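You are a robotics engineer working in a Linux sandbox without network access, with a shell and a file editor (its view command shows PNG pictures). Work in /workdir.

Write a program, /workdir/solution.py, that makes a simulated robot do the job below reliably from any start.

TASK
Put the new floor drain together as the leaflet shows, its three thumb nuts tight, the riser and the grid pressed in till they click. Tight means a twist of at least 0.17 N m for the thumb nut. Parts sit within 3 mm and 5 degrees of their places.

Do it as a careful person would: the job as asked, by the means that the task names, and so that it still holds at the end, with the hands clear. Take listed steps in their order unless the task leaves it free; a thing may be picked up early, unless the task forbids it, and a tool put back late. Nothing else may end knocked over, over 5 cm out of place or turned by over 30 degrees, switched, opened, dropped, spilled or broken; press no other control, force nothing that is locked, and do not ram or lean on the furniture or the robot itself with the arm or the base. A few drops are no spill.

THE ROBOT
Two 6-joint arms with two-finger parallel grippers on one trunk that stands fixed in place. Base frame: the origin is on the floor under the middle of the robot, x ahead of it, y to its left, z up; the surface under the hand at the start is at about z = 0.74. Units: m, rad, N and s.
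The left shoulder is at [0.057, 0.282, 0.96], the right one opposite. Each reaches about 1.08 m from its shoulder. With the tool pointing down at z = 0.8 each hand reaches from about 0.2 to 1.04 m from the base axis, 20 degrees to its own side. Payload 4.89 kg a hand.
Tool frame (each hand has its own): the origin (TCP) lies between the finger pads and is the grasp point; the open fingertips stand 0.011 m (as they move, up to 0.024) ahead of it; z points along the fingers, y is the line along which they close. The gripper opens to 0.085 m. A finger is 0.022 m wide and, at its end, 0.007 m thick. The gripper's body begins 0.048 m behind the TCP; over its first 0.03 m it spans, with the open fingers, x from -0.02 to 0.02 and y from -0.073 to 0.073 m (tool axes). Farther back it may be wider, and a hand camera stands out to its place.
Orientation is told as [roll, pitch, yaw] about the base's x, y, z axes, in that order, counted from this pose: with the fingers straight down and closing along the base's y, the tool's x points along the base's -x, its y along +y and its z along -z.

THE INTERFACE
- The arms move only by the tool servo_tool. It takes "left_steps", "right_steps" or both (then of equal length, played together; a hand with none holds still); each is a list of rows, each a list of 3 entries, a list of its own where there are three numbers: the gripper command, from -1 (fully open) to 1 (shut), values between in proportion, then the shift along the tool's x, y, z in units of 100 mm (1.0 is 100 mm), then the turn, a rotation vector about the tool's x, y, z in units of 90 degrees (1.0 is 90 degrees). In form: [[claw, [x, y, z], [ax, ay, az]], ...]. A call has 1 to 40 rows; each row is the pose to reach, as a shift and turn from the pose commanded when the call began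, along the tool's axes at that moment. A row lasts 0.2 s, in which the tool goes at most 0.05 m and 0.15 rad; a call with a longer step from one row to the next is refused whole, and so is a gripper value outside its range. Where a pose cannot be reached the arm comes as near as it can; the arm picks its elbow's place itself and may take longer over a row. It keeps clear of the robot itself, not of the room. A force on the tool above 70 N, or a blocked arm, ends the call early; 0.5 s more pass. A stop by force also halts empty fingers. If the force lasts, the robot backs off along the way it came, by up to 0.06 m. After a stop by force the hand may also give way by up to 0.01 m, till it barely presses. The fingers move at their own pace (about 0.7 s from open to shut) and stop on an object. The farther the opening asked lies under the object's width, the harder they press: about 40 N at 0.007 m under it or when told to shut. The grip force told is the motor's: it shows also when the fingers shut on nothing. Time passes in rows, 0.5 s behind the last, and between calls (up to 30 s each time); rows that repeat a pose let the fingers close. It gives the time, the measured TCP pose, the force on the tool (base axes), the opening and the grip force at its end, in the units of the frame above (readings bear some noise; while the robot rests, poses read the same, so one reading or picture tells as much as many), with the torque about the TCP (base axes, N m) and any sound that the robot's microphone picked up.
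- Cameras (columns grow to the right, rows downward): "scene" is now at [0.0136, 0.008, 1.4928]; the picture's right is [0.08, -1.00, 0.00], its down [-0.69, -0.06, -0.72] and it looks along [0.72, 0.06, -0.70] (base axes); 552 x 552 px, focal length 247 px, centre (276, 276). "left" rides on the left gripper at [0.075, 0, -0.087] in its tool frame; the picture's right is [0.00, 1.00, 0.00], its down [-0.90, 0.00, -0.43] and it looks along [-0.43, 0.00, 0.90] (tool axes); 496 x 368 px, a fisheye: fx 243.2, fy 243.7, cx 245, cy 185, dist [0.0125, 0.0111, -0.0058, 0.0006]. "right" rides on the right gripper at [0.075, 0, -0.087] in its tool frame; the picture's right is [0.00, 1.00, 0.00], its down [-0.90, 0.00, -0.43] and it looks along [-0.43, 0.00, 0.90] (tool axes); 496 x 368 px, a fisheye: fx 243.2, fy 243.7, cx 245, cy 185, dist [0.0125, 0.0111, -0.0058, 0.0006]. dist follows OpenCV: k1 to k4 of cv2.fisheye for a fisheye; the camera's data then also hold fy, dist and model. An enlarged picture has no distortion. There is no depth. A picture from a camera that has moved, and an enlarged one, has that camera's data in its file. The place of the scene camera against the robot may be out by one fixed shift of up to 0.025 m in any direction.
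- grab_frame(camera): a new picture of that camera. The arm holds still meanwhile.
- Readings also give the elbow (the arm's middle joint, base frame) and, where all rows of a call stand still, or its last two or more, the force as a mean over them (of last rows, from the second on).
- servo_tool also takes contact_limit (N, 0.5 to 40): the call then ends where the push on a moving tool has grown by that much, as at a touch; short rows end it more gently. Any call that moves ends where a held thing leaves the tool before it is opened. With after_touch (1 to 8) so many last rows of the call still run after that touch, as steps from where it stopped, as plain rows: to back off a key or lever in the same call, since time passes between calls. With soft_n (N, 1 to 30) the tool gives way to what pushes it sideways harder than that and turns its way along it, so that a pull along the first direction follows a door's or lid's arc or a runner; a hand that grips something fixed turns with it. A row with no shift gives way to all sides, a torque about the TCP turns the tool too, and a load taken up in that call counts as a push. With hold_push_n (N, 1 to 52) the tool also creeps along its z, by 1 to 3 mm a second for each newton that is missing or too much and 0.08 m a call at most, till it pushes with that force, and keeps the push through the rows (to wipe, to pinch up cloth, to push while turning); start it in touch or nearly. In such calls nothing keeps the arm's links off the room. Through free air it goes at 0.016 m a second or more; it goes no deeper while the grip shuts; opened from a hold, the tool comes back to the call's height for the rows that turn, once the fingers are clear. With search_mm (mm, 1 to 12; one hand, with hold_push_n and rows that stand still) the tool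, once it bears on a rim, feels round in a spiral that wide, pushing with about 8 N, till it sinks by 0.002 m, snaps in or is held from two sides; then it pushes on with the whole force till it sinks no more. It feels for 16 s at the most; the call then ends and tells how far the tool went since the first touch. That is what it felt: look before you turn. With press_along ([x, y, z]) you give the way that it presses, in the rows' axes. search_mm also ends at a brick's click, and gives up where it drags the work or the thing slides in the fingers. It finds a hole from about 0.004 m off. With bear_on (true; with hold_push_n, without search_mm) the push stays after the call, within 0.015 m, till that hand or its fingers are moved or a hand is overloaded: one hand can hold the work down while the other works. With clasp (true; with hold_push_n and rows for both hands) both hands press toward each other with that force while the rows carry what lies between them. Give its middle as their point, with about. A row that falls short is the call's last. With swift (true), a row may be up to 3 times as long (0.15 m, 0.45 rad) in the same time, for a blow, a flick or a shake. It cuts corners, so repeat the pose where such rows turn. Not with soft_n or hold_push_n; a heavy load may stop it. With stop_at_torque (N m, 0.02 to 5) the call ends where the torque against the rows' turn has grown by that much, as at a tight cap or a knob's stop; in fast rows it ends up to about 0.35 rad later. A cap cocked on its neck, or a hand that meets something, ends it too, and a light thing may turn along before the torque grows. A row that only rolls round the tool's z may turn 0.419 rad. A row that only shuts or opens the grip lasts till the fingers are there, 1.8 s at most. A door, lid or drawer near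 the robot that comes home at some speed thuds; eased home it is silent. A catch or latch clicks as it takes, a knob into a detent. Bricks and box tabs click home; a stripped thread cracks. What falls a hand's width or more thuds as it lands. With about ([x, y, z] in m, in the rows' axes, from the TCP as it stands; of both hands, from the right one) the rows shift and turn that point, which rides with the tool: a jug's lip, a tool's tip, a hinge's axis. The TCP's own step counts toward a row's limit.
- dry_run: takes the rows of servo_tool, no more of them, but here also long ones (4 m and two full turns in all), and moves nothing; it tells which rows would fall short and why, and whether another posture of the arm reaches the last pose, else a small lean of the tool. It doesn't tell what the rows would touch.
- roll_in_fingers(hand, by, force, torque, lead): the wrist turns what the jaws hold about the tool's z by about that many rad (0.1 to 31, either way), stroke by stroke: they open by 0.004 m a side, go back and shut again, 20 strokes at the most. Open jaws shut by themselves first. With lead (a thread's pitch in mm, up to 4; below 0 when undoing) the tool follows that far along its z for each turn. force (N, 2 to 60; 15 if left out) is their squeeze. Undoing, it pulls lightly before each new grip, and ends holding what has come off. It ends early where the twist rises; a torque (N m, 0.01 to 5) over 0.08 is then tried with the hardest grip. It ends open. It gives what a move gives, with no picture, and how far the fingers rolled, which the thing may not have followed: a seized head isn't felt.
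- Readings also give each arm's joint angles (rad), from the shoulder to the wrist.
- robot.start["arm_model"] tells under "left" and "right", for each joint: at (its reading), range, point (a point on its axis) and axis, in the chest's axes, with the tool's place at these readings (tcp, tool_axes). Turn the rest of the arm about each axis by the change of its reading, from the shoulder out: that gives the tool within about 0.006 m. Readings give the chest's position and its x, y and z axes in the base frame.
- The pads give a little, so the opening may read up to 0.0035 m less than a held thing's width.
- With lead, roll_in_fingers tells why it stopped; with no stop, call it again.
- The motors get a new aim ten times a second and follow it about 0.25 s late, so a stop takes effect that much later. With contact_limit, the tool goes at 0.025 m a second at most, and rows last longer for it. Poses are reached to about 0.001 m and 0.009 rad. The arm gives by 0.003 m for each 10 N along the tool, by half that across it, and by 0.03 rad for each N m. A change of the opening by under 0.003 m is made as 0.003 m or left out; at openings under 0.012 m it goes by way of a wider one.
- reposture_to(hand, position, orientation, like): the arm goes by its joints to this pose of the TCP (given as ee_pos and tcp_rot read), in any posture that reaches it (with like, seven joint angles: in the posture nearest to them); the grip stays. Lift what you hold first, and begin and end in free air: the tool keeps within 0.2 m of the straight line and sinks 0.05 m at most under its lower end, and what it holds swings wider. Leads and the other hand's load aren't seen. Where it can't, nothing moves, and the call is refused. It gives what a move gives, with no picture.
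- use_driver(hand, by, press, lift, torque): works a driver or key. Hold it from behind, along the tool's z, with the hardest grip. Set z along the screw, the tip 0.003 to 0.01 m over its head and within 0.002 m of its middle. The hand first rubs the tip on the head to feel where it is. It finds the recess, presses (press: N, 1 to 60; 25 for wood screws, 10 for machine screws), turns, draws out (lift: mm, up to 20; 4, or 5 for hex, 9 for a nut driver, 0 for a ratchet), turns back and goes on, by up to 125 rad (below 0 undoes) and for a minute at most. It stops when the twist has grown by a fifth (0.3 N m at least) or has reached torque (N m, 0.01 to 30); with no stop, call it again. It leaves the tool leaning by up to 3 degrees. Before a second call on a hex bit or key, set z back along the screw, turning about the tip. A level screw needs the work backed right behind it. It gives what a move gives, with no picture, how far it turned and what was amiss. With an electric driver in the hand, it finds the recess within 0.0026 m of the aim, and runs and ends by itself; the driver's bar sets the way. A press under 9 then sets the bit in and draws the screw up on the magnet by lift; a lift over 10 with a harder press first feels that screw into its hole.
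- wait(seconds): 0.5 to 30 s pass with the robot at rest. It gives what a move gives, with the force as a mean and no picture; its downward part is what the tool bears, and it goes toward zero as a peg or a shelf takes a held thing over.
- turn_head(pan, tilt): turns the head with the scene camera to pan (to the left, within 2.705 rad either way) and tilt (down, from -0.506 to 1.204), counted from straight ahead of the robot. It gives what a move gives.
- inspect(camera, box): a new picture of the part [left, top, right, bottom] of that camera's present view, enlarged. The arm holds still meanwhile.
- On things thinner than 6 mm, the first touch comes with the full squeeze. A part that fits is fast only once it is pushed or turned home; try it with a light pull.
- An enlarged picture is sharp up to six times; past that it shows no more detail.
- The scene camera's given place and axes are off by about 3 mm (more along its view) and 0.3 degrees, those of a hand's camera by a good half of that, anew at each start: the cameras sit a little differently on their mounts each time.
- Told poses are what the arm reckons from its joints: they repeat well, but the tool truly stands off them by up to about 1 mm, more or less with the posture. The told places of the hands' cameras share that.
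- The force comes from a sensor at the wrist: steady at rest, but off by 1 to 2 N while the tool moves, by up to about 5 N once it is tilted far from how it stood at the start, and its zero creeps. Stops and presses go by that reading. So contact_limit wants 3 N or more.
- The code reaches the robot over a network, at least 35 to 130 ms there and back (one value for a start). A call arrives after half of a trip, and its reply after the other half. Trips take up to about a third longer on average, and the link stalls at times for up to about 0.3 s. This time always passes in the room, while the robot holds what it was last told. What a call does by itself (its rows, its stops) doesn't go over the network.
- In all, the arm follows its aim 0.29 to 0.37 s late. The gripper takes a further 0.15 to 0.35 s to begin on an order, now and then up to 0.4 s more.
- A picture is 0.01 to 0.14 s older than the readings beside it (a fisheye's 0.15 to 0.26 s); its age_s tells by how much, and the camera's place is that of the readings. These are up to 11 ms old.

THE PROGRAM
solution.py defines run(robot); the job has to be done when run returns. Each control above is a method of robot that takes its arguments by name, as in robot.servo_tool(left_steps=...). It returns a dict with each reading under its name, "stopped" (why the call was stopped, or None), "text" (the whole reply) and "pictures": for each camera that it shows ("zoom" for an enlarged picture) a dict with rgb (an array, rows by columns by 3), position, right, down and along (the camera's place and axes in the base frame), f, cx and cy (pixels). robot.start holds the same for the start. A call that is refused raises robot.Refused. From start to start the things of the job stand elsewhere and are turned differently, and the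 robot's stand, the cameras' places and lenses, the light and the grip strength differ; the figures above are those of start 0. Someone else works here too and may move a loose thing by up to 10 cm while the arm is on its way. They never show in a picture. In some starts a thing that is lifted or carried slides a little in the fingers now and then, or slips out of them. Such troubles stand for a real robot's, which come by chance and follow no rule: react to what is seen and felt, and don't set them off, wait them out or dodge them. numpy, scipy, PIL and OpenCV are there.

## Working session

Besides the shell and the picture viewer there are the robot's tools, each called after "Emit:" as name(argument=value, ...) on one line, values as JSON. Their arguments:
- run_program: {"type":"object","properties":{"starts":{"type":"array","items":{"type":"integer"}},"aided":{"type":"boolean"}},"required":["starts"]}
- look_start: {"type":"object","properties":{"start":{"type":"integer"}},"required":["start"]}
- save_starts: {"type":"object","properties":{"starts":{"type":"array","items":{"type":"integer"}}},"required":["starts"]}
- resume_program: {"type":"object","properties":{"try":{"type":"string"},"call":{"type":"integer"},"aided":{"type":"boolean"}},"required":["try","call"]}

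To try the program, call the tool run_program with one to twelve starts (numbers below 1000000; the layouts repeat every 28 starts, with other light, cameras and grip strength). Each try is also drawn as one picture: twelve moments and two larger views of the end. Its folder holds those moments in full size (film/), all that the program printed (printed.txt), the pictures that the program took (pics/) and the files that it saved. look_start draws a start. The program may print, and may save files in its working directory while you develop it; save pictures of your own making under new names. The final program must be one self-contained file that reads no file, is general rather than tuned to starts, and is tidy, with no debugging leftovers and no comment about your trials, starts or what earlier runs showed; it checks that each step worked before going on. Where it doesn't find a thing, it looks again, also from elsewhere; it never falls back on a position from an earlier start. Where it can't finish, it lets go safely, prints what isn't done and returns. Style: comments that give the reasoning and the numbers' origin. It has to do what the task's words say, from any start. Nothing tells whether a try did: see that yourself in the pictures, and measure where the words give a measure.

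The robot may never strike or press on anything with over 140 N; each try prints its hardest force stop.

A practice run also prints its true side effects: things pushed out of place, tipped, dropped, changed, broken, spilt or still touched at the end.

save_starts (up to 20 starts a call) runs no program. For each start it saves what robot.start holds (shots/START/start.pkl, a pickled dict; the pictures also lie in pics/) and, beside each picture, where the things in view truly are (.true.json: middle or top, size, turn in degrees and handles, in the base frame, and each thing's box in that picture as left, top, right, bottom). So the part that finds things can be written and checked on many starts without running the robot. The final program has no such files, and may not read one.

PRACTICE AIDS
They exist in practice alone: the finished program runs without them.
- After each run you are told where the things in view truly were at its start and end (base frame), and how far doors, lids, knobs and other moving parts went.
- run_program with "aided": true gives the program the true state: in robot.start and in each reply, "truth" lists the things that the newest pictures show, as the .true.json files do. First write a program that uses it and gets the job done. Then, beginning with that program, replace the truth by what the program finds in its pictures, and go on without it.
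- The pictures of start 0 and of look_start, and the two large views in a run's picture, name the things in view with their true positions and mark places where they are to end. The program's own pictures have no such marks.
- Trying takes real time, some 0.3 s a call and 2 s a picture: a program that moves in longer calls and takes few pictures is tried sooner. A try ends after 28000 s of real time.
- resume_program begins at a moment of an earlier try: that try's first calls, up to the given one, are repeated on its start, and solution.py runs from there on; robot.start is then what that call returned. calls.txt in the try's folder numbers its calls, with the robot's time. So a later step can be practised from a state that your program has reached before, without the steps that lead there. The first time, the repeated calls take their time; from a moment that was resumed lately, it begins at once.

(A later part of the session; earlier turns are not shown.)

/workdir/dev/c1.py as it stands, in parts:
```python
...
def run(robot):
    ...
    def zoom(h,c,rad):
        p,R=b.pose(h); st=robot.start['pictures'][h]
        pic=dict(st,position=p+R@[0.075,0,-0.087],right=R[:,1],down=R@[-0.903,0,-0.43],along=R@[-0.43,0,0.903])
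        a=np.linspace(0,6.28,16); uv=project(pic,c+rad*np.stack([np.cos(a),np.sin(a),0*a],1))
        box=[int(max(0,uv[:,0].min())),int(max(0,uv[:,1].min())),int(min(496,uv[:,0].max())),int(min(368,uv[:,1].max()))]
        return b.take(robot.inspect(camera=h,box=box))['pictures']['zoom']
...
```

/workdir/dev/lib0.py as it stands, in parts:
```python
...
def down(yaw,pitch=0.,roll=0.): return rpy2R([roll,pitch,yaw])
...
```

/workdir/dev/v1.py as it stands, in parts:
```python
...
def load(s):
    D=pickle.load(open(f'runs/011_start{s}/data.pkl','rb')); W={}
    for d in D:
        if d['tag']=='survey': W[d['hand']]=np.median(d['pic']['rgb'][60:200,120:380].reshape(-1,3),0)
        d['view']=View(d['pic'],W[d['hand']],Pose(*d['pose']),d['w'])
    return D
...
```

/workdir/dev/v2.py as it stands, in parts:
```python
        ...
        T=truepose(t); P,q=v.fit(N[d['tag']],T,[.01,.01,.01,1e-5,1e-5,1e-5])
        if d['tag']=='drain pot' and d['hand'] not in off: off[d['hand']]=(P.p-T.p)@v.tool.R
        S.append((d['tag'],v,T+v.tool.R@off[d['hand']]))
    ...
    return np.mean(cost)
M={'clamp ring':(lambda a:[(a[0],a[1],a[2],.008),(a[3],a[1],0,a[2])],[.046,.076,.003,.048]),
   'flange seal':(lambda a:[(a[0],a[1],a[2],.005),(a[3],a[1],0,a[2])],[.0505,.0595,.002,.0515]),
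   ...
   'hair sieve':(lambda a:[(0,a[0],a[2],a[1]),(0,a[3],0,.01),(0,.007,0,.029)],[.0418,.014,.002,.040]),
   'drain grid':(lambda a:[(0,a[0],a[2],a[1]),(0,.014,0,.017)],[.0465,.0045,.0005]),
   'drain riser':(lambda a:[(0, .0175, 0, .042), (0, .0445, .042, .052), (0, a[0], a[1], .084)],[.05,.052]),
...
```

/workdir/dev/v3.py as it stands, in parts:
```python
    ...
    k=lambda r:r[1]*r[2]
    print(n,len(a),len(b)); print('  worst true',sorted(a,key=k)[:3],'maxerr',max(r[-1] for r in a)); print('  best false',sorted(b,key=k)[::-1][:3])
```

View /tmp/a.png

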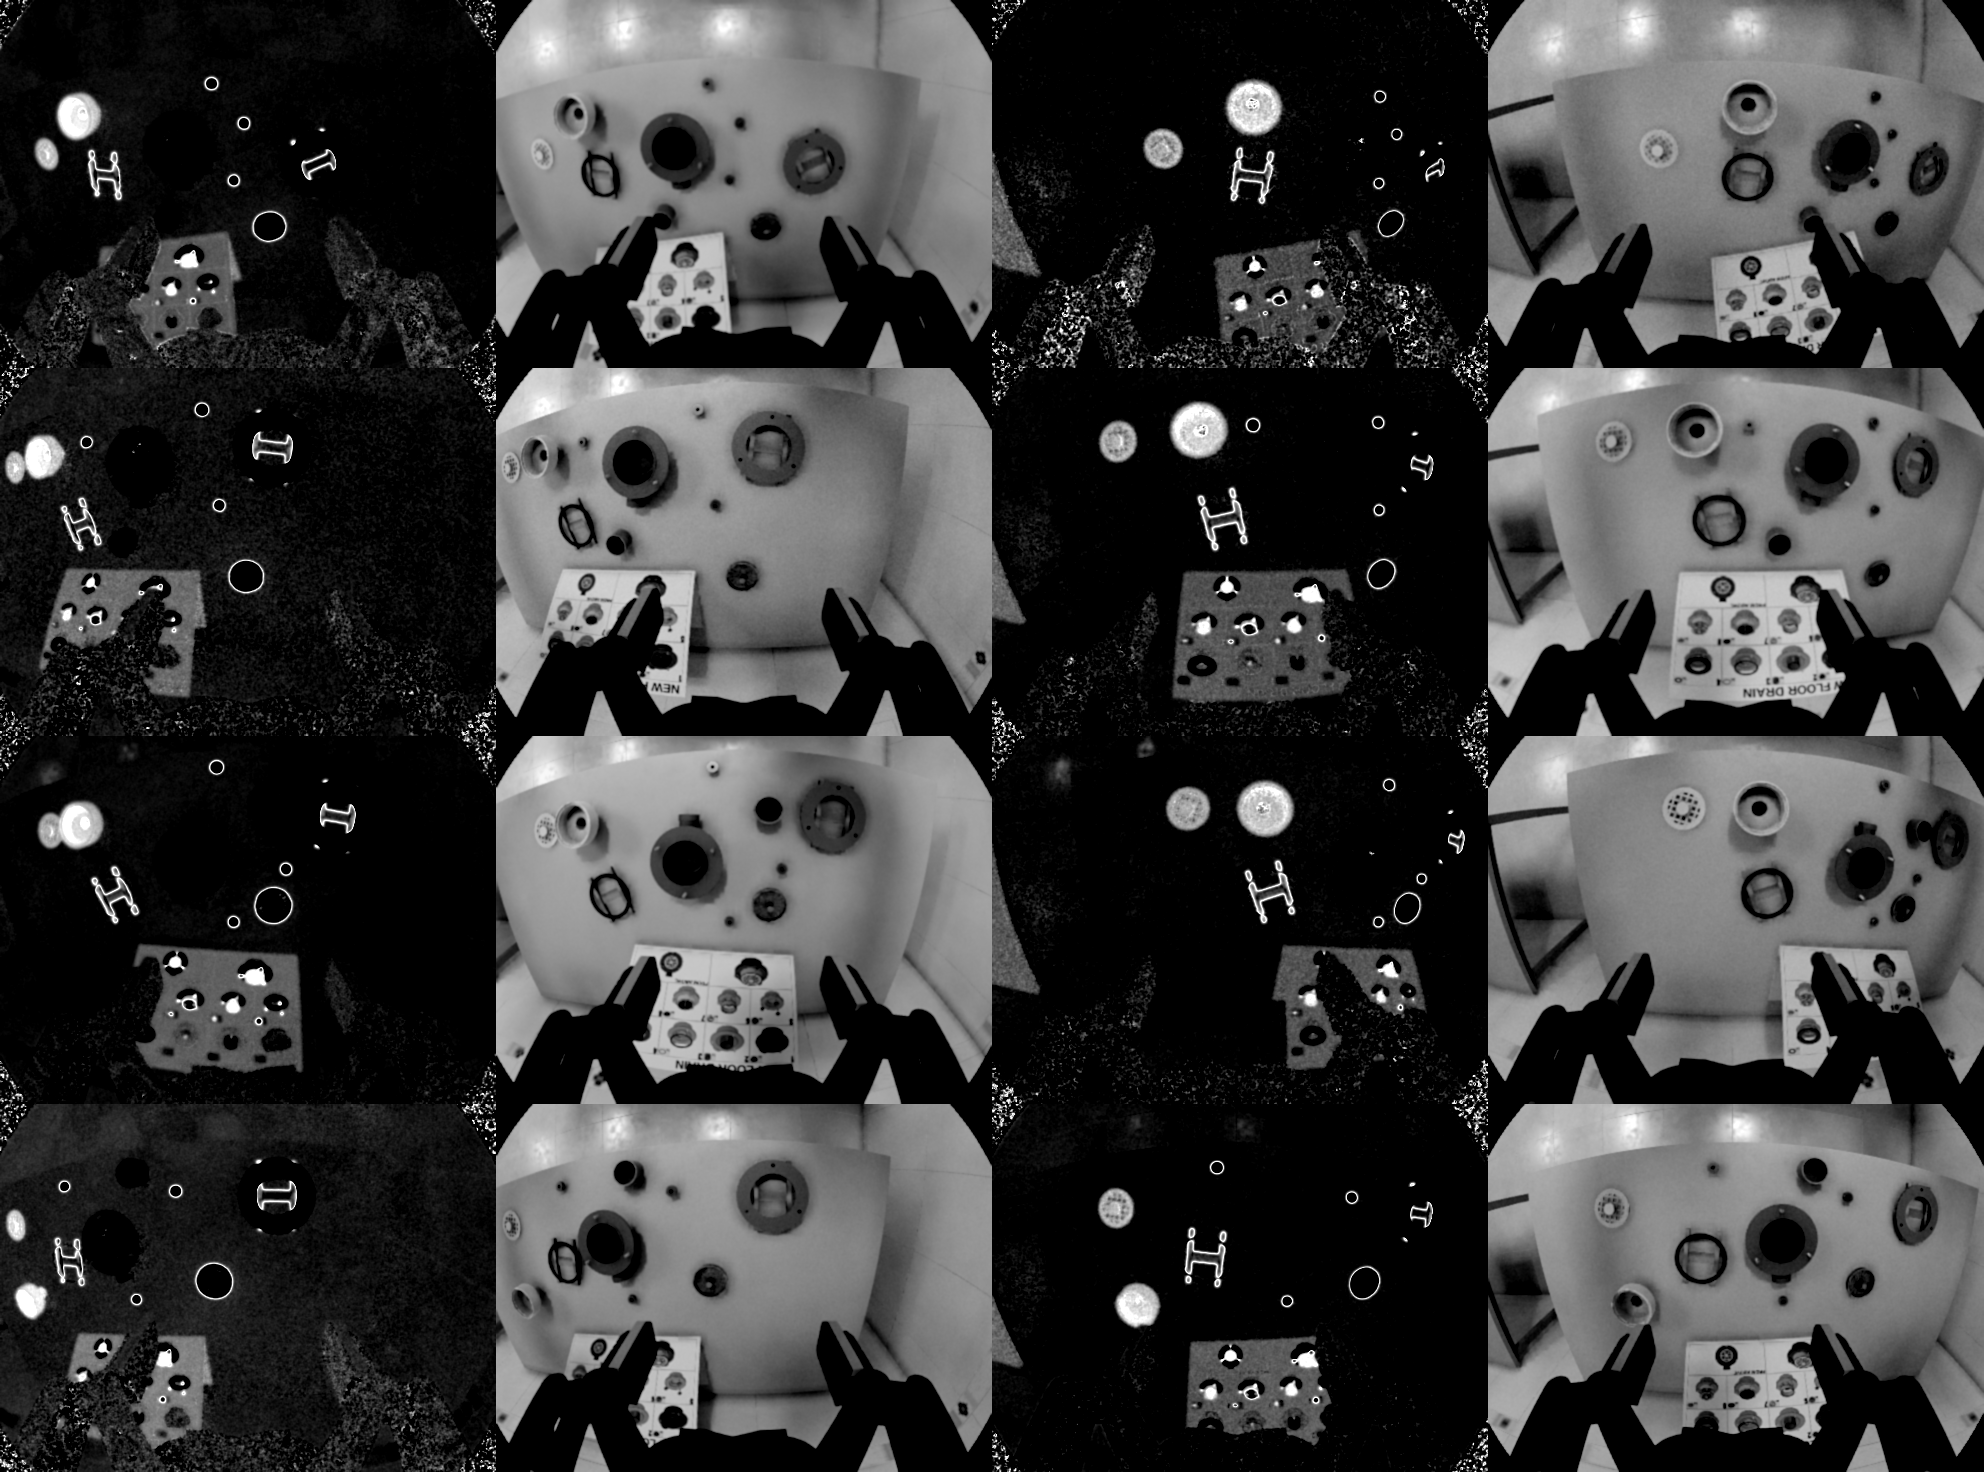

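```bash
cd /workdir; grep -i leaflet runs/011_start*/printed.txt | head -3 | cut -c1-400; cat > dev/v5.py <<'E'
exec(open('dev/v1.py').read().split("if __name__")[0])
def ray(v,uv):
    p=v.picture; x=(uv[0]-p['cx'])/p['f']; y=(uv[1]-p['cy'])/p['fy']; r=np.hypot(x,y); th=r
    for _ in range(8): th=r/np.polyval([*p['dist'][::-1],1],th*th)
    return np.array([np.sin(th)*x/r,np.sin(th)*y/r,np.cos(th)])@v.axes
def tri(vs,uvs):
    A=np.zeros((3,3));b=np.zeros(3)
    for v,uv in zip(vs,uvs):
        d=ray(v,uv); M=np.eye(3)-np.outer(d,d); A+=M; b+=M@v.eye
    return np.linalg.solve(A,b)
np.set_printoptions(precision=3)
for s in (1,2,3,6,7,10):
    D=load(s); print(s,[t for d in D for t in d['truth'] if 'leaf' in t['name']][:1])
vs=[d['view'] for d in load(3) if d['tag']=='survey']
print(tri(vs,[(83,186),(722-496,186)]),tri(vs,[(233,177),(897-496,177)]),tri(vs,[(233,311),(930-496,297)]),tri(vs,[(186,197),(851-496,197)]),tri(vs,[(112,196),(769-496,198)]),tri(vs,[(205,270),(886-496,266)]))
vs=[d['view'] for d in load(2) if d['tag']=='survey']
print(tri(vs,[(1059-992,201),(1680-1488,204)]),tri(vs,[(1191-992,202),(1842-1488,202)]),tri(vs,[(1181-992,330),(1858-1488,322)]))
E
python dev/v5.py
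```

```text
1 [{'name': 'drain leaflet', 'centre': [1.233, -0.034, 0.873], 'size': [0.42, 0.193, 0.265], 'yaw': -78.0, 'tilt': 0, 'foot_top_z': [0.74, 1.005]}]
2 [{'name': 'drain leaflet', 'centre': [1.102, -0.124, 0.873], 'size': [0.42, 0.193, 0.265], 'yaw': -89.0, 'tilt': 0, 'foot_top_z': [0.74, 1.005]}]
3 [{'name': 'drain leaflet', 'centre': [1.041, -0.03, 0.873], 'size': [0.42, 0.193, 0.265], 'yaw': -87.0, 'tilt': 0, 'foot_top_z': [0.74, 1.005]}]
6 [{'name': 'drain leaflet', 'centre': [1.136, 0.12, 0.873], 'size': [0.42, 0.193, 0.265], 'yaw': -94.0, 'tilt': 0, 'foot_top_z': [0.74, 1.005]}]
7 [{'name': 'drain leaflet', 'centre': [1.201, -0.113, 0.873], 'size': [0.42, 0.193, 0.265], 'yaw': -88.0, 'tilt': 0, 'foot_top_z': [0.74, 1.005]}]
10 [{'name': 'drain leaflet', 'centre': [1.205, -0.01, 0.873], 'size': [0.42, 0.193, 0.265], 'yaw': -90.0, 'tilt': 0, 'foot_top_z': [0.74, 1.005]}]
[ 0.954 -0.244  0.753] [0.907 0.175 0.802] [1.055 0.18  1.034] [0.965 0.065 0.786] [ 0.97  -0.135  0.779] [1.058 0.121 0.929]
[ 1.006 -0.333  0.748] [1.001 0.085 0.749] [1.173 0.081 0.999]
```

```bash
cd /workdir; cat > src/p1_head.py <<'E'
"""Assembles the floor drain: trap cup, seal, clamp ring, three thumb nuts, riser, sieve, grid."""
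from collections import namedtuple
from dataclasses import dataclass, replace

import cv2
import numpy as np
from scipy.ndimage import gaussian_filter1d
from scipy.spatial.transform import Rotation

UP = np.array([0.0, 0.0, 1.0])
TABLE = 0.74


def turn(vector):
    """The rotation matrix of a rotation vector."""
    return Rotation.from_rotvec(vector).as_matrix()


def heading(angle):
    """Level unit vectors at these angles from the x axis."""
    return np.stack([np.cos(angle), np.sin(angle), np.zeros_like(angle, float)], -1)


def around(count):
    """So many angles, evenly round the circle."""
    return np.arange(count) * 2 * np.pi / count


def unit(vectors):
    return vectors / np.linalg.norm(vectors, axis=-1, keepdims=True)


def apart(a, b):
    """The distance between places, seen from above."""
    return np.linalg.norm((a - b)[..., :2], axis=-1)


def wrap(angle, period=2 * np.pi):
    return (angle + period / 2) % period - period / 2


class Pose:
    """A place p with axes R (as columns)."""

    def __init__(self, p, R=np.eye(3)):
        self.p, self.R = np.array(p, float), R
        self.x, self.y, self.z = R.T

    def __mul__(self, other):
        return Pose(self.outward(other.p), self.R @ other.R)

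    def __add__(self, shift):
        return Pose(self.p + shift, self.R)

    def inverse(self):
        return Pose(-self.p @ self.R, self.R.T)

    def outward(self, points):
        return points @ self.R.T + self.p

    def inward(self, points):
        return (points - self.p) @ self.R

    def spun(self, angle):
        """The same, turned about its own z."""
        return Pose(self.p, self.R @ turn(angle * UP))

    def at_height(self, z):
        return Pose([*self.p[:2], z], self.R)

    @property
    def yaw(self):
        return np.arctan2(self.x[1], self.x[0])

    @property
    def tilt(self):
        """The angle between z and the vertical, be z up or down."""
        return np.arccos(min(abs(self.z[2]), 1))


Grip = namedtuple('Grip', 'radius width tips middle')


@dataclass(frozen=True)
class Part:
    name: str
    tubes: tuple
    face: tuple = None
    tint: tuple = None
    shade: float = None
    grip: Grip = None
    seat: float = 0.0
    lean: float = 0.0
    turns: int = 36

    @property
    def radius(self):
        return max(tube[1] for tube in self.tubes)

    @property
    def height(self):
        return max(tube[3] for tube in self.tubes)


POT = Part('pot', ((0, .050, 0, .004), (.046, .050, 0, .059), (.046, .076, .050, .056)),
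           face=(.066, .076, .056), tint=(-.04, .03), shade=-0.6, grip=Grip(.061, .030, .050, .054))
CUP = Part('trap cup', ((0, .0272, 0, .002), (0, .028, .002, .044)),
           face=(0, .028, .025), tint=(-.55, -.03), grip=Grip(0, .056, .028, .037), seat=.004, lean=.2)
SEAL = Part('seal', ((.0524, .0595, 0, .0018), (.0505, .0595, .0018, .005)),
            face=(.0505, .0595, .003), tint=(0, 0), shade=-1.2, grip=Grip(.0547, .0095, .0015, .003), seat=.056)
RING = Part('clamp ring', ((.0487, .076, 0, .002), (.0458, .076, .002, .008)),
            face=(.046, .076, .006), tint=(-.48, .48), grip=Grip(.0603, .030, .0007, .004), seat=.061, turns=3)
NUT = Part('thumb nut', ((0, .008, 0, .005), (0, .012, .005, .017)),
           face=(0, .012, .014), tint=(.26, -1.2), grip=Grip(0, .024, .005, .011), seat=.069)
RISER = Part('riser', ((0, .0175, 0, .042), (0, .0445, .042, .052), (.043, .0502, .052, .084)),
             face=(.02, .050, .07), tint=(.04, -.1), grip=Grip(.0465, .0085, .064, .072), seat=.018)
SIEVE = Part('sieve', ((0, .040, 0, .0012), (0, .0413, .0012, .014), (0, .007, 0, .029)),
             face=(0, .0415, .010), tint=(.64, -.82), grip=Grip(0, .014, .010, .020), seat=.067, lean=.27)
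GRID = Part('grid', ((0, .044, 0, .0025), (0, .0468, .0025, .0048), (0, .014, 0, .017)),
            face=(.036, .0465, .004), tint=(.04, -.1), grip=Grip(0, .028, .006, .012), seat=.097, lean=.2, turns=4)
NUT_TOP = replace(NUT, tubes=((0, .0119, .0169, .017),))
STUDS = np.radians([60, 180, 300])
STUD_CIRCLE = 0.064
STUD_TOP = 0.075


def fingertip(opening):
    return min(0.024, 0.011 + np.sqrt(0.05714 ** 2 - (opening / 2 - 0.004925) ** 2) - 0.043045)
E
cat > src/p2_vision.py <<'E'


def covers(part, pose, eye, points, reach=np.inf):
    """Which rays from the eye through the points meet the part, within reach times their length."""
    start = pose.inward(eye)
    way = pose.inward(points) - start
    rise = np.where(np.abs(way[..., 2]) < 1e-9, 1e-9, way[..., 2])
    nearest = -(way[..., :2] @ start[:2]) / np.maximum((way[..., :2] ** 2).sum(-1), 1e-12)

    def radius(t):
        return np.linalg.norm(start[:2] + t[..., None] * way[..., :2], axis=-1)

    hit = np.zeros(points.shape[:-1], bool)
    for inner, outer, low, high in part.tubes:
        first, last = np.sort([(low - start[2]) / rise, (high - start[2]) / rise], axis=0)
        last = np.minimum(last, reach)
        hit |= ((first <= last) & (radius(np.clip(nearest, first, last)) <= outer)
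                & (np.maximum(radius(first), radius(last)) >= inner))
    return hit


def outline(part, pose, eye):
    """Points of the part's silhouette, with the directions out of it and along it."""
    angles = around(120)
    circles = [(r, h) for inner, outer, low, high in part.tubes for r in (inner, outer) if r
               for h in np.linspace(low, high, 2 + int((high - low) / 0.005))]
    points = pose.outward(np.vstack([r * heading(angles) + h * UP for r, h in circles]))
    along = np.tile(heading(angles + np.pi / 2), (len(circles), 1)) @ pose.R.T
    across = unit(np.cross(points - eye, along))
    before, behind = (covers(part, pose, eye, points + s * across) for s in (-5e-5, 5e-5))
    edge = before != behind
    return points[edge], (across * np.where(before, 1, -1)[:, None])[edge], along[edge]


class Camera:
    """Where things fall in a hand camera's picture, and what stands before them."""

    def __init__(self, lens, place, tool, opening, screens):
        self.lens, self.place, self.tool, self.opening = lens, place, tool, opening
        self.eye = place.p
        self.screens = list(screens)

    def pixels(self, points):
        lens = self.lens
        x, y, z = np.moveaxis(self.place.inward(points), -1, 0)
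        if lens.get('model') == 'fisheye':
            off_axis = np.maximum(np.hypot(x, y), 1e-9)
            angle = np.arctan2(off_axis, z)
            scale = angle * np.polyval([*lens['dist'][::-1], 1], angle ** 2) / off_axis
        else:
            scale = 1 / np.maximum(z, 1e-6)
        return lens['cx'] + lens['f'] * x * scale, lens['cy'] + lens.get('fy', lens['f']) * y * scale

    def shows(self, points):
        u, v = self.pixels(points)
        rows, columns = self.lens['rgb'].shape[:2]
        shown = (u > 2) & (u < columns - 2) & (v > 2) & (v < rows - 2)
        shown &= unit(points - self.eye) @ self.place.z > 0.5
        eye, ends = self.tool.inward(self.eye), self.tool.inward(points)
        for x in (0.02, 0.012, 0.004, -0.004, -0.012):
            share = (eye[0] - x) / np.maximum(eye[0] - ends[..., 0], 1e-6)
            side = np.abs(eye[1] + share * (ends[..., 1] - eye[1])) - self.opening / 2
            back = fingertip(self.opening) - (eye[2] + share * (ends[..., 2] - eye[2]))
            finger = (x < 0.02) & (back > -0.002) & (side > -0.002) & (side < np.where(back < 0.016, 0.010, 0.017))
            knuckle = (back > 0.036) & (side < np.minimum(back - 0.012, 0.075 - self.opening / 2))
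            shown &= ~((share < 1.02) & (finger | knuckle))
        for part, pose in self.screens:
            shown &= ~covers(part, pose, self.eye, points, 0.99)
        return shown


class View(Camera):
    """A picture, and the measurements that can be made in it."""

    def __init__(self, picture, white, offset, tool, opening, screens=()):
        axes = np.transpose([picture['right'], picture['down'], picture['along']])
        super().__init__(picture, Pose(picture['position'] + tool.R @ offset, axes), tool, opening, screens)
        colours = cv2.GaussianBlur(picture['rgb'].astype(np.float32), (0, 0), 0.7)
        self.logs = np.log(colours / np.float32(white) + 0.02)
        self.light = self.logs.mean(2)
        self.tint = self.logs[..., [0, 2]] - self.logs[..., [1]]

    def sample(self, image, points):
        u, v = (np.float32(c - 0.5).reshape(len(points), -1) for c in self.pixels(points))
        values = cv2.remap(image, u, v, cv2.INTER_LINEAR, borderMode=cv2.BORDER_REPLICATE)
        return values.reshape(points.shape[:-1] + image.shape[2:])

    def likeness(self, part):
        if part.shade:
            return self.light / np.float32(part.shade)
        tint = np.float32(part.tint)
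        size = np.linalg.norm(tint)
        if size > 0.2:
            return np.clip(1 - np.linalg.norm(self.tint - tint, axis=2) / size, 0, 1)
        warmth = self.tint @ tint / size ** 2
        pale = np.clip((4 - cv2.dilate(warmth, np.ones((5, 5)))) / 1.5, 0, 1)
        return np.clip(warmth, 0, 1.2) * pale * np.clip(2 * (self.light + 1.3), 0, 1)

    def fit(self, part, pose, spread, search=0.008):
        like = self.likeness(part)
        pixel = np.linalg.norm(pose.p - self.eye) / self.lens['f']
        prior = 1 / np.array(spread) ** 2
        moved = np.zeros(6)
        for width in np.maximum(search * np.array([1, 1, .5, .25, .12, 0]), 4 * pixel):
            points, out, along = outline(part, pose, self.eye)
            shown = self.shows(points + 3 * pixel * out) & self.shows(points - pixel * out)
            if shown.sum() < max(12, 0.2 * len(shown)):
                return pose, 0.0
            points, out, along = points[shown], out[shown], along[shown]
            found, trust = self.edges(like, points, out, along, width, pixel)
            slope = np.hstack([out, np.cross(points - pose.p, out)])
            step = np.zeros(6)
            for scale in np.maximum(width * np.array([1, .5, .3, .2, .15, .15]), pixel):
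                weight = trust / (1 + ((found - slope @ step) / scale) ** 2) ** 2 / (3 * scale) ** 2
                step = np.linalg.solve(slope.T * weight @ slope + np.diag(prior),
                                       slope.T @ (weight * found) - prior * moved)
            moved += step
            pose = Pose(pose.p + step[:3], turn(step[3:]) @ pose.R)
        return pose, float(np.mean(trust * (np.abs(found - slope @ step) < max(1.5 * pixel, 0.0005))))

    def edges(self, like, points, out, along, width, pixel):
        """How far outward of each point the likeness drops, and how clearly (0 to 1)."""
        offsets, gap = np.linspace(-1.5 * width, 1.5 * width, 61, retstep=True)
        lines = points[:, None] + offsets[:, None] * out[:, None]
        profile = np.mean([self.sample(like, lines + s * pixel * along[:, None]) for s in range(-2, 3)], 0)
        blur = max(pixel, width / 12) / gap
        drop = -3 * blur * gaussian_filter1d(profile, blur, order=1, mode='nearest')
        best = np.argmax(drop * np.exp(-0.5 * (offsets / width) ** 2), 1).clip(1, 59)
        before, peak, after = (drop[np.arange(len(best)), best + k] for k in (-1, 0, 1))
        between = (before - after) / np.minimum(2 * (before - 2 * peak + after), -1e-9)
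        return offsets[best] + gap * between.clip(-1, 1), np.clip(peak / 0.4, 0, 1)

    def find(self, part, middle, reach):
        """Places at the middle's height and within reach of it where the part seems to stand."""
        cell = 0.002
        inner, outer, height = part.face
        span = np.arange(-reach - outer - 0.01, reach + outer + 0.01, cell)
        grid = middle + np.dstack([*np.meshgrid(span, span), np.full((len(span),) * 2, height)])
        like = self.likeness(part)
        if part.shade:
            like = like - np.clip(np.linalg.norm(self.tint, axis=2) / 0.2 - 1, 0, 1)
        shown = np.float32(self.shows(grid))
        like = self.sample(like, grid) * shown
        half = int((outer + 0.009) / cell)
        radius = np.hypot(*np.mgrid[-half:half + 1, -half:half + 1]) * cell
        means, enough = [], apart(grid, middle) < reach
        for zone in ((radius >= inner) & (radius < outer), (radius > outer) & (radius <= half * cell)):
            kernel = np.float32(zone / zone.sum())
            share = cv2.filter2D(shown, -1, kernel)
            means.append(cv2.filter2D(like, -1, kernel) / np.maximum(share, 1e-3))
            enough &= share > 0.4
        score = (means[0] - means[1]) * enough
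        places = []
        while len(places) < 8 and score.max() > 0.25:
            peak = grid[np.unravel_index(score.argmax(), score.shape)]
            places.append(Pose(peak - height * UP))
            score[apart(grid, peak) < 0.018] = 0
        return places

    def pin_strength(self, tops, pose, radius, length):
        """How clearly a round pin or hole, along the pose's z, shows with its top at each place."""
        side = unit(np.cross(tops - self.eye, pose.z))[:, None]
        depths = np.arange(0.002, length, 0.002)[:, None]
        rim = np.broadcast_to(heading(around(16)) @ pose.R.T, (len(tops), 16, 3))
        out = np.hstack([rim, *(np.repeat(s * side, len(depths), 1) for s in (1, -1))])
        points = tops[:, None] + radius * out - np.vstack([np.zeros((16, 1)), depths, depths]) * pose.z
        step = self.sample(self.logs, points + 0.0005 * out) - self.sample(self.logs, points - 0.0005 * out)
        return np.mean(np.tanh(np.linalg.norm(step, axis=2) / 0.4) * self.shows(points), 1)

    def align_pins(self, pose, height, radius, length):
        """The pose, turned the least way till its stud places lie on pins or holes, and their strength."""
        angles = wrap(around(1800)[:600], 2 * np.pi / 3)
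        strength = sum(self.pin_strength(pose.outward(STUD_CIRCLE * heading(angles + stud) + height * UP),
                                         pose, radius, length) for stud in STUDS)
        strength = gaussian_filter1d(strength, 1.5, mode='wrap')
        return pose.spun(angles[strength.argmax()]), strength.max() - np.median(strength)

    def align_bars(self, pose):
        """The grid's pose, turned till its x runs along a bar."""
        span = np.arange(-0.035, 0.035, 0.0005)
        x, y = np.meshgrid(span, span)
        points = pose.outward(np.dstack([x, y, np.full_like(x, 0.0048)]))
        slope_y, slope_x = np.gradient(cv2.GaussianBlur(self.sample(self.light, points), (0, 0), 1))
        slope = (slope_x + 1j * slope_y)[(np.abs(np.hypot(x, y) - 0.028) < 0.006) & self.shows(points)]
        return pose.spun(np.angle(np.sum(slope ** 4 / (np.abs(slope) ** 2 + 1e-9))) / 4)

    def outlet_strength(self, pot):
        """How much darker than the table beside it the picture is where this pose has the outlet."""
        points = pot.outward(np.array([[[x, y, 0.035] for y in (-0.032, -0.008, 0.008, 0.032)]
                                       for x in (0.086, 0.090, 0.094)]))
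        seen = (self.shows(points) & ~covers(POT, pot, self.eye, points)).all(1)
        return np.sum(self.sample(self.light, points) @ [1, -1, -1, 1] * seen)

    def paper(self, grid):
        """Which of these places on the table the leaflet covers or hides."""
        bright = cv2.GaussianBlur(self.likeness(GRID) + self.light, (0, 0), 1.5)
        paper = np.uint8((self.sample(bright, grid) > 0.55) & self.shows(grid))
        shapes = cv2.findContours(paper, cv2.RETR_EXTERNAL, cv2.CHAIN_APPROX_SIMPLE)[0]
        cell = apart(grid[0, 0], grid[0, 1])
        large = [s for s in shapes if max(cv2.minAreaRect(s)[1]) * cell > 0.25]
        paper[:] = 0
        if large:
            cv2.fillConvexPoly(paper, cv2.convexHull(np.vstack(large)), 1)
        return paper > 0
E
cat > dev/vb.py <<'E'
import pickle,sys,time,json,glob
exec(open('src/p1_head.py').read()+open('src/p2_vision.py').read())
np.set_printoptions(precision=2,suppress=True,linewidth=200)
N={'drain pot':POT,'trap cup':CUP,'flange seal':SEAL,'clamp ring':RING,'hair sieve':SIEVE,'thumb nut':NUT_TOP,'drain riser':RISER,'drain grid':GRID}
def truepose(t):
    c=np.array(t['centre']); c[2]=t['foot_top_z'][0]
    if t['name']=='drain pot': c-=0.011*heading(np.radians(t['yaw']+90))
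    return Pose(c,turn(UP*np.radians(t['yaw']+90)))
def load(s):
    D=pickle.load(open(f'runs/011_start{s}/data.pkl','rb')); W={}
    for d in D:
        if d['tag']=='survey': W[d['hand']]=np.median(d['pic']['rgb'][60:200,120:380].reshape(-1,3),0)
        d['view']=View(d['pic'],W[d['hand']],np.zeros(3),Pose(*d['pose']),d['w'])
    return D
def montage(ims,cols,name):
    while len(ims)%cols: ims.append(ims[0]*0)
    cv2.imwrite(name,np.vstack([np.hstack(ims[i:i+cols]) for i in range(0,len(ims),cols)])[...,::-1])
E
cat > dev/v6.py <<'E'
exec(open('dev/vb.py').read())
rec={n:[[],[]] for n in N}; ims=[]
for s in (1,2,3,6,7,10):
    D=load(s); T={(t['name'],tuple(np.round(t['centre'],2))):t for d in D for t in d['truth']}; line=[]
    for d in D:
        v=d['view']
        if d['tag']=='survey':
            g=np.dstack([*np.meshgrid(np.arange(.5,1.5,.01),np.arange(-.7,.7,.01)),np.full((140,100),TABLE)]); pp=v.paper(g)
            im=v.lens['rgb'].copy(); u,w=v.pixels(g[pp]); im[w.astype(int).clip(0,367),u.astype(int).clip(0,495)]=(255,0,0); ims.append(im)
            for n,part in N.items():
                tp=[truepose(t).p for (m,c),t in T.items() if m==n]; hit=[]
                for P in v.find(part,np.array([0.8,0,TABLE+(0.012 if part in(SEAL,RING) else 0)]),0.6):
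                    P2,q=v.fit(part,P,[.01,.01,1e-4,1e-5,1e-5,1e-5],0.01)
                    e=min(apart(P2.p,p) for p in tp); ok=e<0.015
                    if ok: hit.append(P2.p)
                    rec[n][0 if ok else 1].append((round(q,2),s,d['hand'][0],tuple(np.round(P2.p[:2],2).tolist()),round(float(e)*1e3)))
                for p in tp:
                    if not any(apart(p,h)<0.015 for h in hit): print('missed',s,d['hand'],n,p)
            continue
        t=min([t for t in d['truth'] if t['name']==d['tag']],key=lambda t:np.hypot(*(np.array(v.pixels(np.array(t['centre'])))-248)))
        Tp=truepose(t); P,q=v.fit(N[d['tag']],Tp,[.01,.01,.01,1e-5,1e-5,1e-5])
        if d['tag']=='drain pot':
            A,k=v.align_pins(P.spun(.5),0.074,0.003,0.016); line.append('stud %.1f(%.1f) %s'%(np.degrees(wrap(A.yaw-Tp.yaw)),k,np.array([v.outlet_strength(A.spun(a)) for a in around(3)])))
        if d['tag']=='clamp ring':
            A,k=v.align_pins(P.spun(.5),0.008,0.0035,0); line.append('hole %.1f(%.1f)'%(np.degrees(wrap(A.yaw-Tp.yaw)),k))
        if d['tag']=='drain grid': line.append('bars %.1f'%np.degrees(wrap(v.align_bars(P.spun(.5)).yaw-Tp.yaw,np.pi/2)))
    print(s,*line)
for n,(a,b) in rec.items():
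    print(n,len(a),len(b),'worst true',sorted(a)[:2],'best false',sorted(b)[::-1][:2])
montage(ims[:8],4,'/tmp/a.png')
E
time python dev/v6.py
```

```text
1 stud 0.0(1.9) [1.78 0.04 0.07] stud -0.2(1.6) [4.62 0.04 0.09] hole -0.2(2.6) stud -0.4(1.7) [ 0.    0.   -0.01] stud -0.2(1.5) [0.   0.36 0.2 ] bars -0.9
missed 2 left drain pot [ 0.73 -0.02  0.74]
2 stud 0.6(1.9) [ 2.74  0.05 -0.05] stud 0.6(1.6) [ 4.14  0.   -0.08] hole -0.2(2.5) stud 0.4(1.7) [ 1.63  0.23 -0.01] stud 0.6(1.5) [3.3  0.41 0.04] bars -0.8
missed 3 left drain pot [ 0.81 -0.05  0.74]
3 stud 0.6(2.0) [ 1.08  0.09 -1.36] stud 0.6(1.9) [ 3.6   0.01 -0.01] hole 0.0(2.6) stud 0.4(1.9) [ 1.43 -0.08 -0.33] stud 0.6(1.8) [ 4.59 -0.24  0.  ] bars -0.4
6 stud 0.0(1.4) [ 2.85  0.02 -0.26] stud 0.0(1.8) [3.73 0.2  0.  ] hole 0.0(2.6) stud -0.2(1.6) [ 2.73 -0.02  0.  ] stud -0.2(1.7) [2.88 0.   0.44] bars -0.3
7 stud 0.4(1.8) [ 0.    0.14 -0.16] stud 0.2(1.7) [0.   0.03 0.03] hole -0.2(2.7) stud 0.2(1.9) [ 1.71 -0.08 -0.14] stud 0.4(1.5) [ 4.49 -0.11 -0.64] bars -1.0
10 stud 0.2(1.8) [2.42 0.11 0.07] stud 0.4(1.6) [2.39 0.   0.08] hole 0.0(2.5) stud 0.0(1.9) [1.26 0.31 0.06] stud 0.2(1.8) [0.   0.47 0.01] bars -1.2
drain pot 10 86 worst true [(0.4, 7, 'l', (0.82, -0.09), 10), (0.67, 10, 'l', (0.86, 0.03), 3)] best false [(0.62, 7, 'l', (0.84, -0.08), 27), (0.6, 7, 'l', (0.84, -0.08), 28)]
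trap cup 16 9 worst true [(0.26, 7, 'r', (0.69, -0.03), 14), (0.97, 10, 'l', (1.03, 0.05), 2)] best false [(0.2, 1, 'r', (1.02, -0.02), 33), (0.18, 7, 'l', (0.7, -0.02), 28)]
flange seal 12 16 worst true [(0.84, 7, 'l', (0.87, -0.27), 1), (0.86, 3, 'l', (0.85, -0.21), 2)] best false [(0.43, 3, 'l', (1.08, -0.07), 275), (0.27, 6, 'r', (0.82, 0.13), 261)]
clamp ring 17 0 worst true [(1.0, 1, 'l', (0.9, 0.37), 4), (1.0, 1, 'r', (0.9, 0.37), 3)] best false []
hair sieve 40 0 worst true [(0.76, 2, 'r', (1.02, 0.2), 2), (0.82, 6, 'r', (0.91, 0.26), 6)] best false []
thumb nut 36 1 worst true [(0.66, 1, 'l', (0.94, 0.18), 6), (0.68, 1, 'l', (0.8, 0.2), 5)] best false [(0.68, 3, 'l', (1.15, 0.04), 327)]
drain riser 37 59 worst true [(0.88, 2, 'l', (0.68, -0.27), 3), (0.95, 6, 'l', (0.7, -0.15), 2)] best false [(0.33, 3, 'r', (1.01, 0.05), 446), (0.32, 6, 'r', (0.7, -0.31), 156)]
drain grid 14 49 worst true [(0.79, 6, 'l', (0.7, -0.31), 4), (0.95, 2, 'l', (0.68, -0.47), 2)] best false [(0.72, 6, 'r', (1.15, 0.26), 726), (0.65, 6, 'l', (1.07, -0.02), 472)]
real	0m47.307s
user	0m46.787s
sys	0m0.555s
```

View /tmp/a.png

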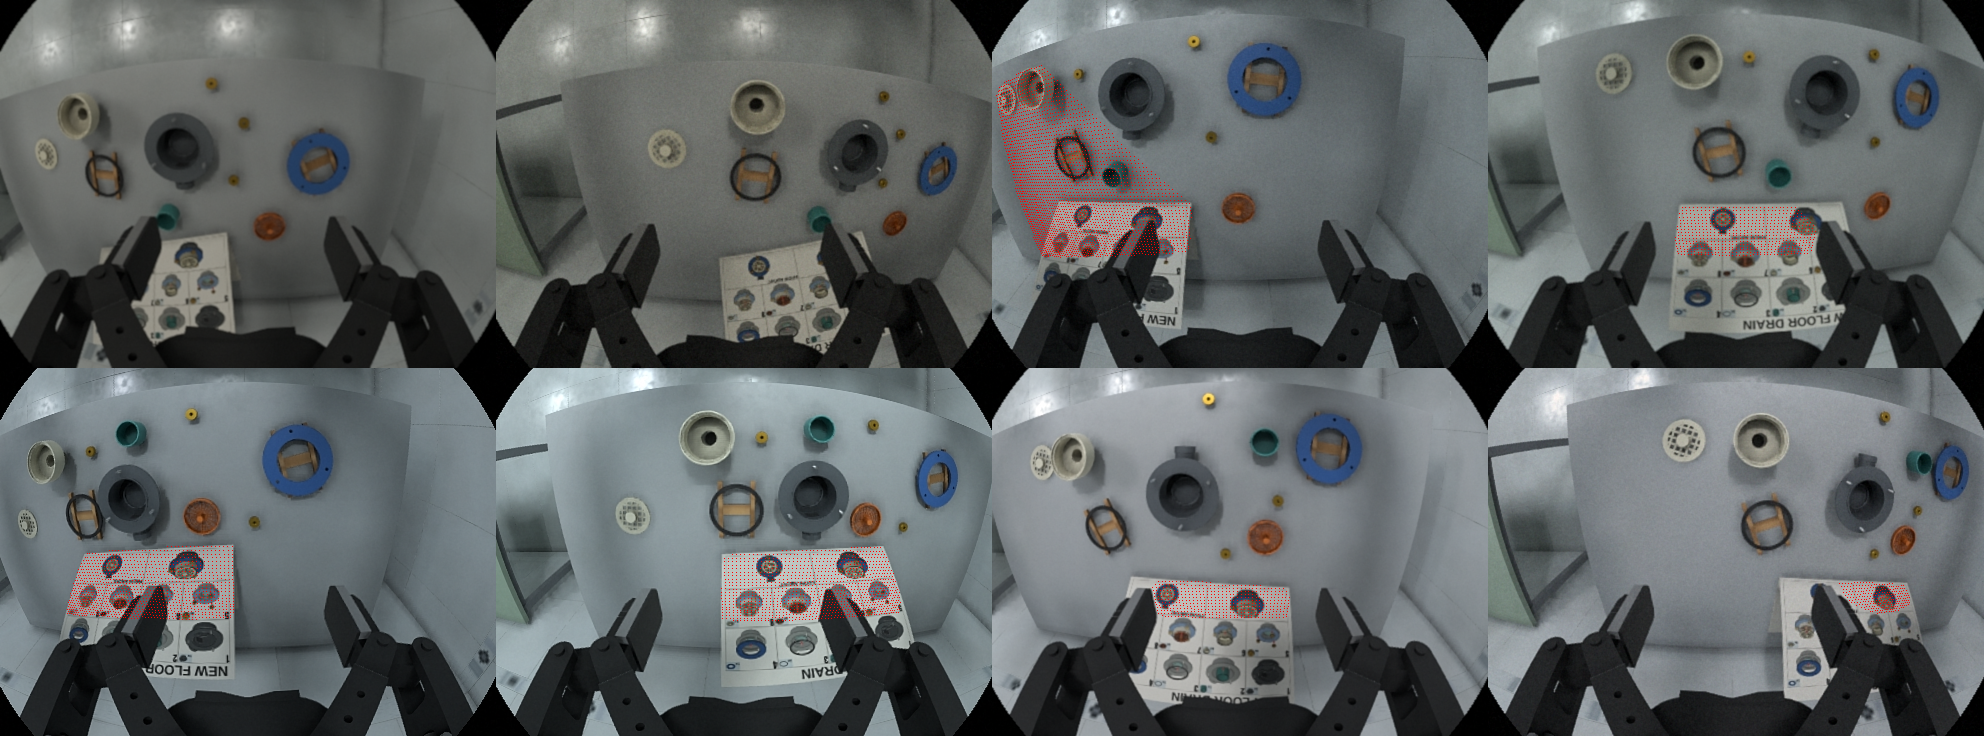

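```bash
cd /workdir; python - <<'E'
s=open('src/p2_vision.py').read()
s=s[:s.index("    def paper(self")].rstrip()+'''


def leaflet_face(across, up):
    """Points of the leaflet's front, from the middle of its foot: it leans back by 20 degrees."""
    return np.stack(np.broadcast_arrays(up * np.sin(0.35), across, up * np.cos(0.35)), -1).reshape(-1, 3)


def find_leaflet(views):
    """Where the leaflet, a tent card 0.42 m wide with a 0.28 m front, stands; None if it isn't seen."""
    across, up = np.linspace(-0.19, 0.19, 9), np.linspace(0.03, 0.25, 5)
    inside, outside = (np.vstack([leaflet_face(across, s), leaflet_face(0.21 - s, up), leaflet_face(s - 0.21, up)])
                       for s in (0.012, -0.012))
    feet = np.stack(np.meshgrid(np.arange(0.75, 1.3, 0.012), np.arange(-0.45, 0.45, 0.012), TABLE), -1).reshape(-1, 1, 3)
    brights = [cv2.GaussianBlur(view.likeness(GRID) + view.light, (0, 0), 1.5) for view in views]
    best, leaflet = 0.15, None
    for yaw in np.arange(-0.5, 0.51, 0.05):
        on, off = (feet + points @ turn(yaw * UP).T for points in (inside, outside))
        score = np.mean([np.clip(view.sample(bright, on) - view.sample(bright, off), -0.6, 0.6)
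                         * view.shows(on) * view.shows(off) for view, bright in zip(views, brights)], (0, 2))
        if score.max() > best:
            best, leaflet = score.max(), Pose(feet[score.argmax(), 0], turn(yaw * UP))
    return leaflet, best
'''
open('src/p2_vision.py','w').write(s)
E
cat > dev/v7.py <<'E'
exec(open('dev/vb.py').read())
for s in (1,2,3,6,7,10):
    D=load(s); t=[t for d in D for t in d['truth'] if 'leaf' in t['name']][0]; t0=time.time()
    L,b=find_leaflet([d['view'] for d in D if d['tag']=='survey']); y=np.radians(t['yaw']+90)
    print(s,L.p,np.degrees(L.yaw).round(),b.round(2),np.array(t['centre'])-0.0965*heading(y),t['yaw']+90,time.time()-t0)
E
python dev/v7.py; cat dev/e6.py | head -60; grep -h -i "STOP" runs/00[5-9]*/printed.txt runs/010*/printed.txt | grep -v "stop=" | cut -c1-260 | sort -k3 | uniq -f2 | head
```

```text
def claw(w): return float(np.clip(1-2*w/0.085,-1,1))
def run(robot):
    np.set_printoptions(precision=4,suppress=True,linewidth=200)
    b=Bot(robot); T=0.74; Z=np.array([0,0,1.])
    pot=np.array([0.7695,0.087,T])
    h='left'; b.claw[h]=claw(0.018); b.claw['right']=claw(0.016)
    b.take(robot.wait(seconds=0.5))
    b.still(h,3,hold_push_n=3); b.pr('push',h)
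    def turn(a,dz=0,pre=None,post=None,**kw):
        n=int(np.ceil(abs(a)/0.41)); rows=[]
        if pre is not None: b.claw[h]=pre; rows.append([pre,[0,0,0],[0,0,0]])
        rows+=[[b.claw[h],[0,0,dz*10*(i+1)/n],[0,0,a*(i+1)/n/(np.pi/2)]] for i in range(n)]
        if post is not None: b.claw[h]=post; rows.append([post]+rows[-1][1:])
        return b.take(robot.servo_tool(**{h+'_steps':rows},**kw))
    turn(2.9,2.9/6283,stop_at_torque=0.08); b.pr('first',h); b.tr('drain pot')
    for i in range(4):
        try:
            turn(-5.6,pre=claw(0.034)); b.pr('back',h)
            turn(5.6,5.6/6283,pre=claw(0.02),stop_at_torque=0.08); b.pr('fwd',h); b.tr('drain pot')
        except robot.Refused as e: print('refused',e); return
    b.tr('thumb nut')
    turn(-4.0,pre=claw(0.034)); b.pr('back',h)
    g='right'
    R=down(np.radians(102),np.radians(-35))
    c=pot+u(-78)*0.053+Z*0.069
    p=c-R@np.array([0.011,0,0.024])
    b.move(g,p+Z*0.06+u(-78)*0.08,R,claw=claw(0.02)); b.pr('holder near',g)
    b.move(g,p+Z*0.006,R); b.pr('holder hover',g); print(p)
    b.still(g,4,hold_push_n=12,bear_on=True,press_along=list(R.T@-Z)); b.pr('holder',g); b.tr('drain pot','clamp ring')
    robot.grab_frame(camera=g); robot.inspect(camera='scene',box=[200,170,350,320])
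    for i in range(4):
        r=turn(3,3/6283,pre=claw(0.0),stop_at_torque=0.15); b.pr('fwd',h); b.pr('holder',g); b.tr('drain pot','clamp ring')
        if r['stopped']: break
        turn(-3,pre=claw(0.034)); b.pr('back',h)
    b.take(robot.wait(seconds=0.5)); b.pr('rest',h)
    for i in range(5):
        turn(0.06); b.pr('inch',h)
        if b.last[h+'_wrist_torque'][2]>0.3: break
    b.tr('drain pot','clamp ring','thumb nut')
    robot.grab_frame(camera=g); robot.grab_frame(camera=h);robot.inspect(camera='scene',box=[200,170,350,320])
  STOP 143.9 stopped in row 4 (left hand): the torque grew by the amount asked; the commanded pose is now the measured oneTraceback (most recent call last):
  File "/workdir/dev/v7.py", line 5, in <module>
    print(s,L.p,np.degrees(L.yaw).round(),b.round(2),np.array(t['centre'])-0.0965*heading(y),t['yaw']+90,time.time()-t0)
            ^^^
AttributeError: 'NoneType' object has no attribute 'p'
```

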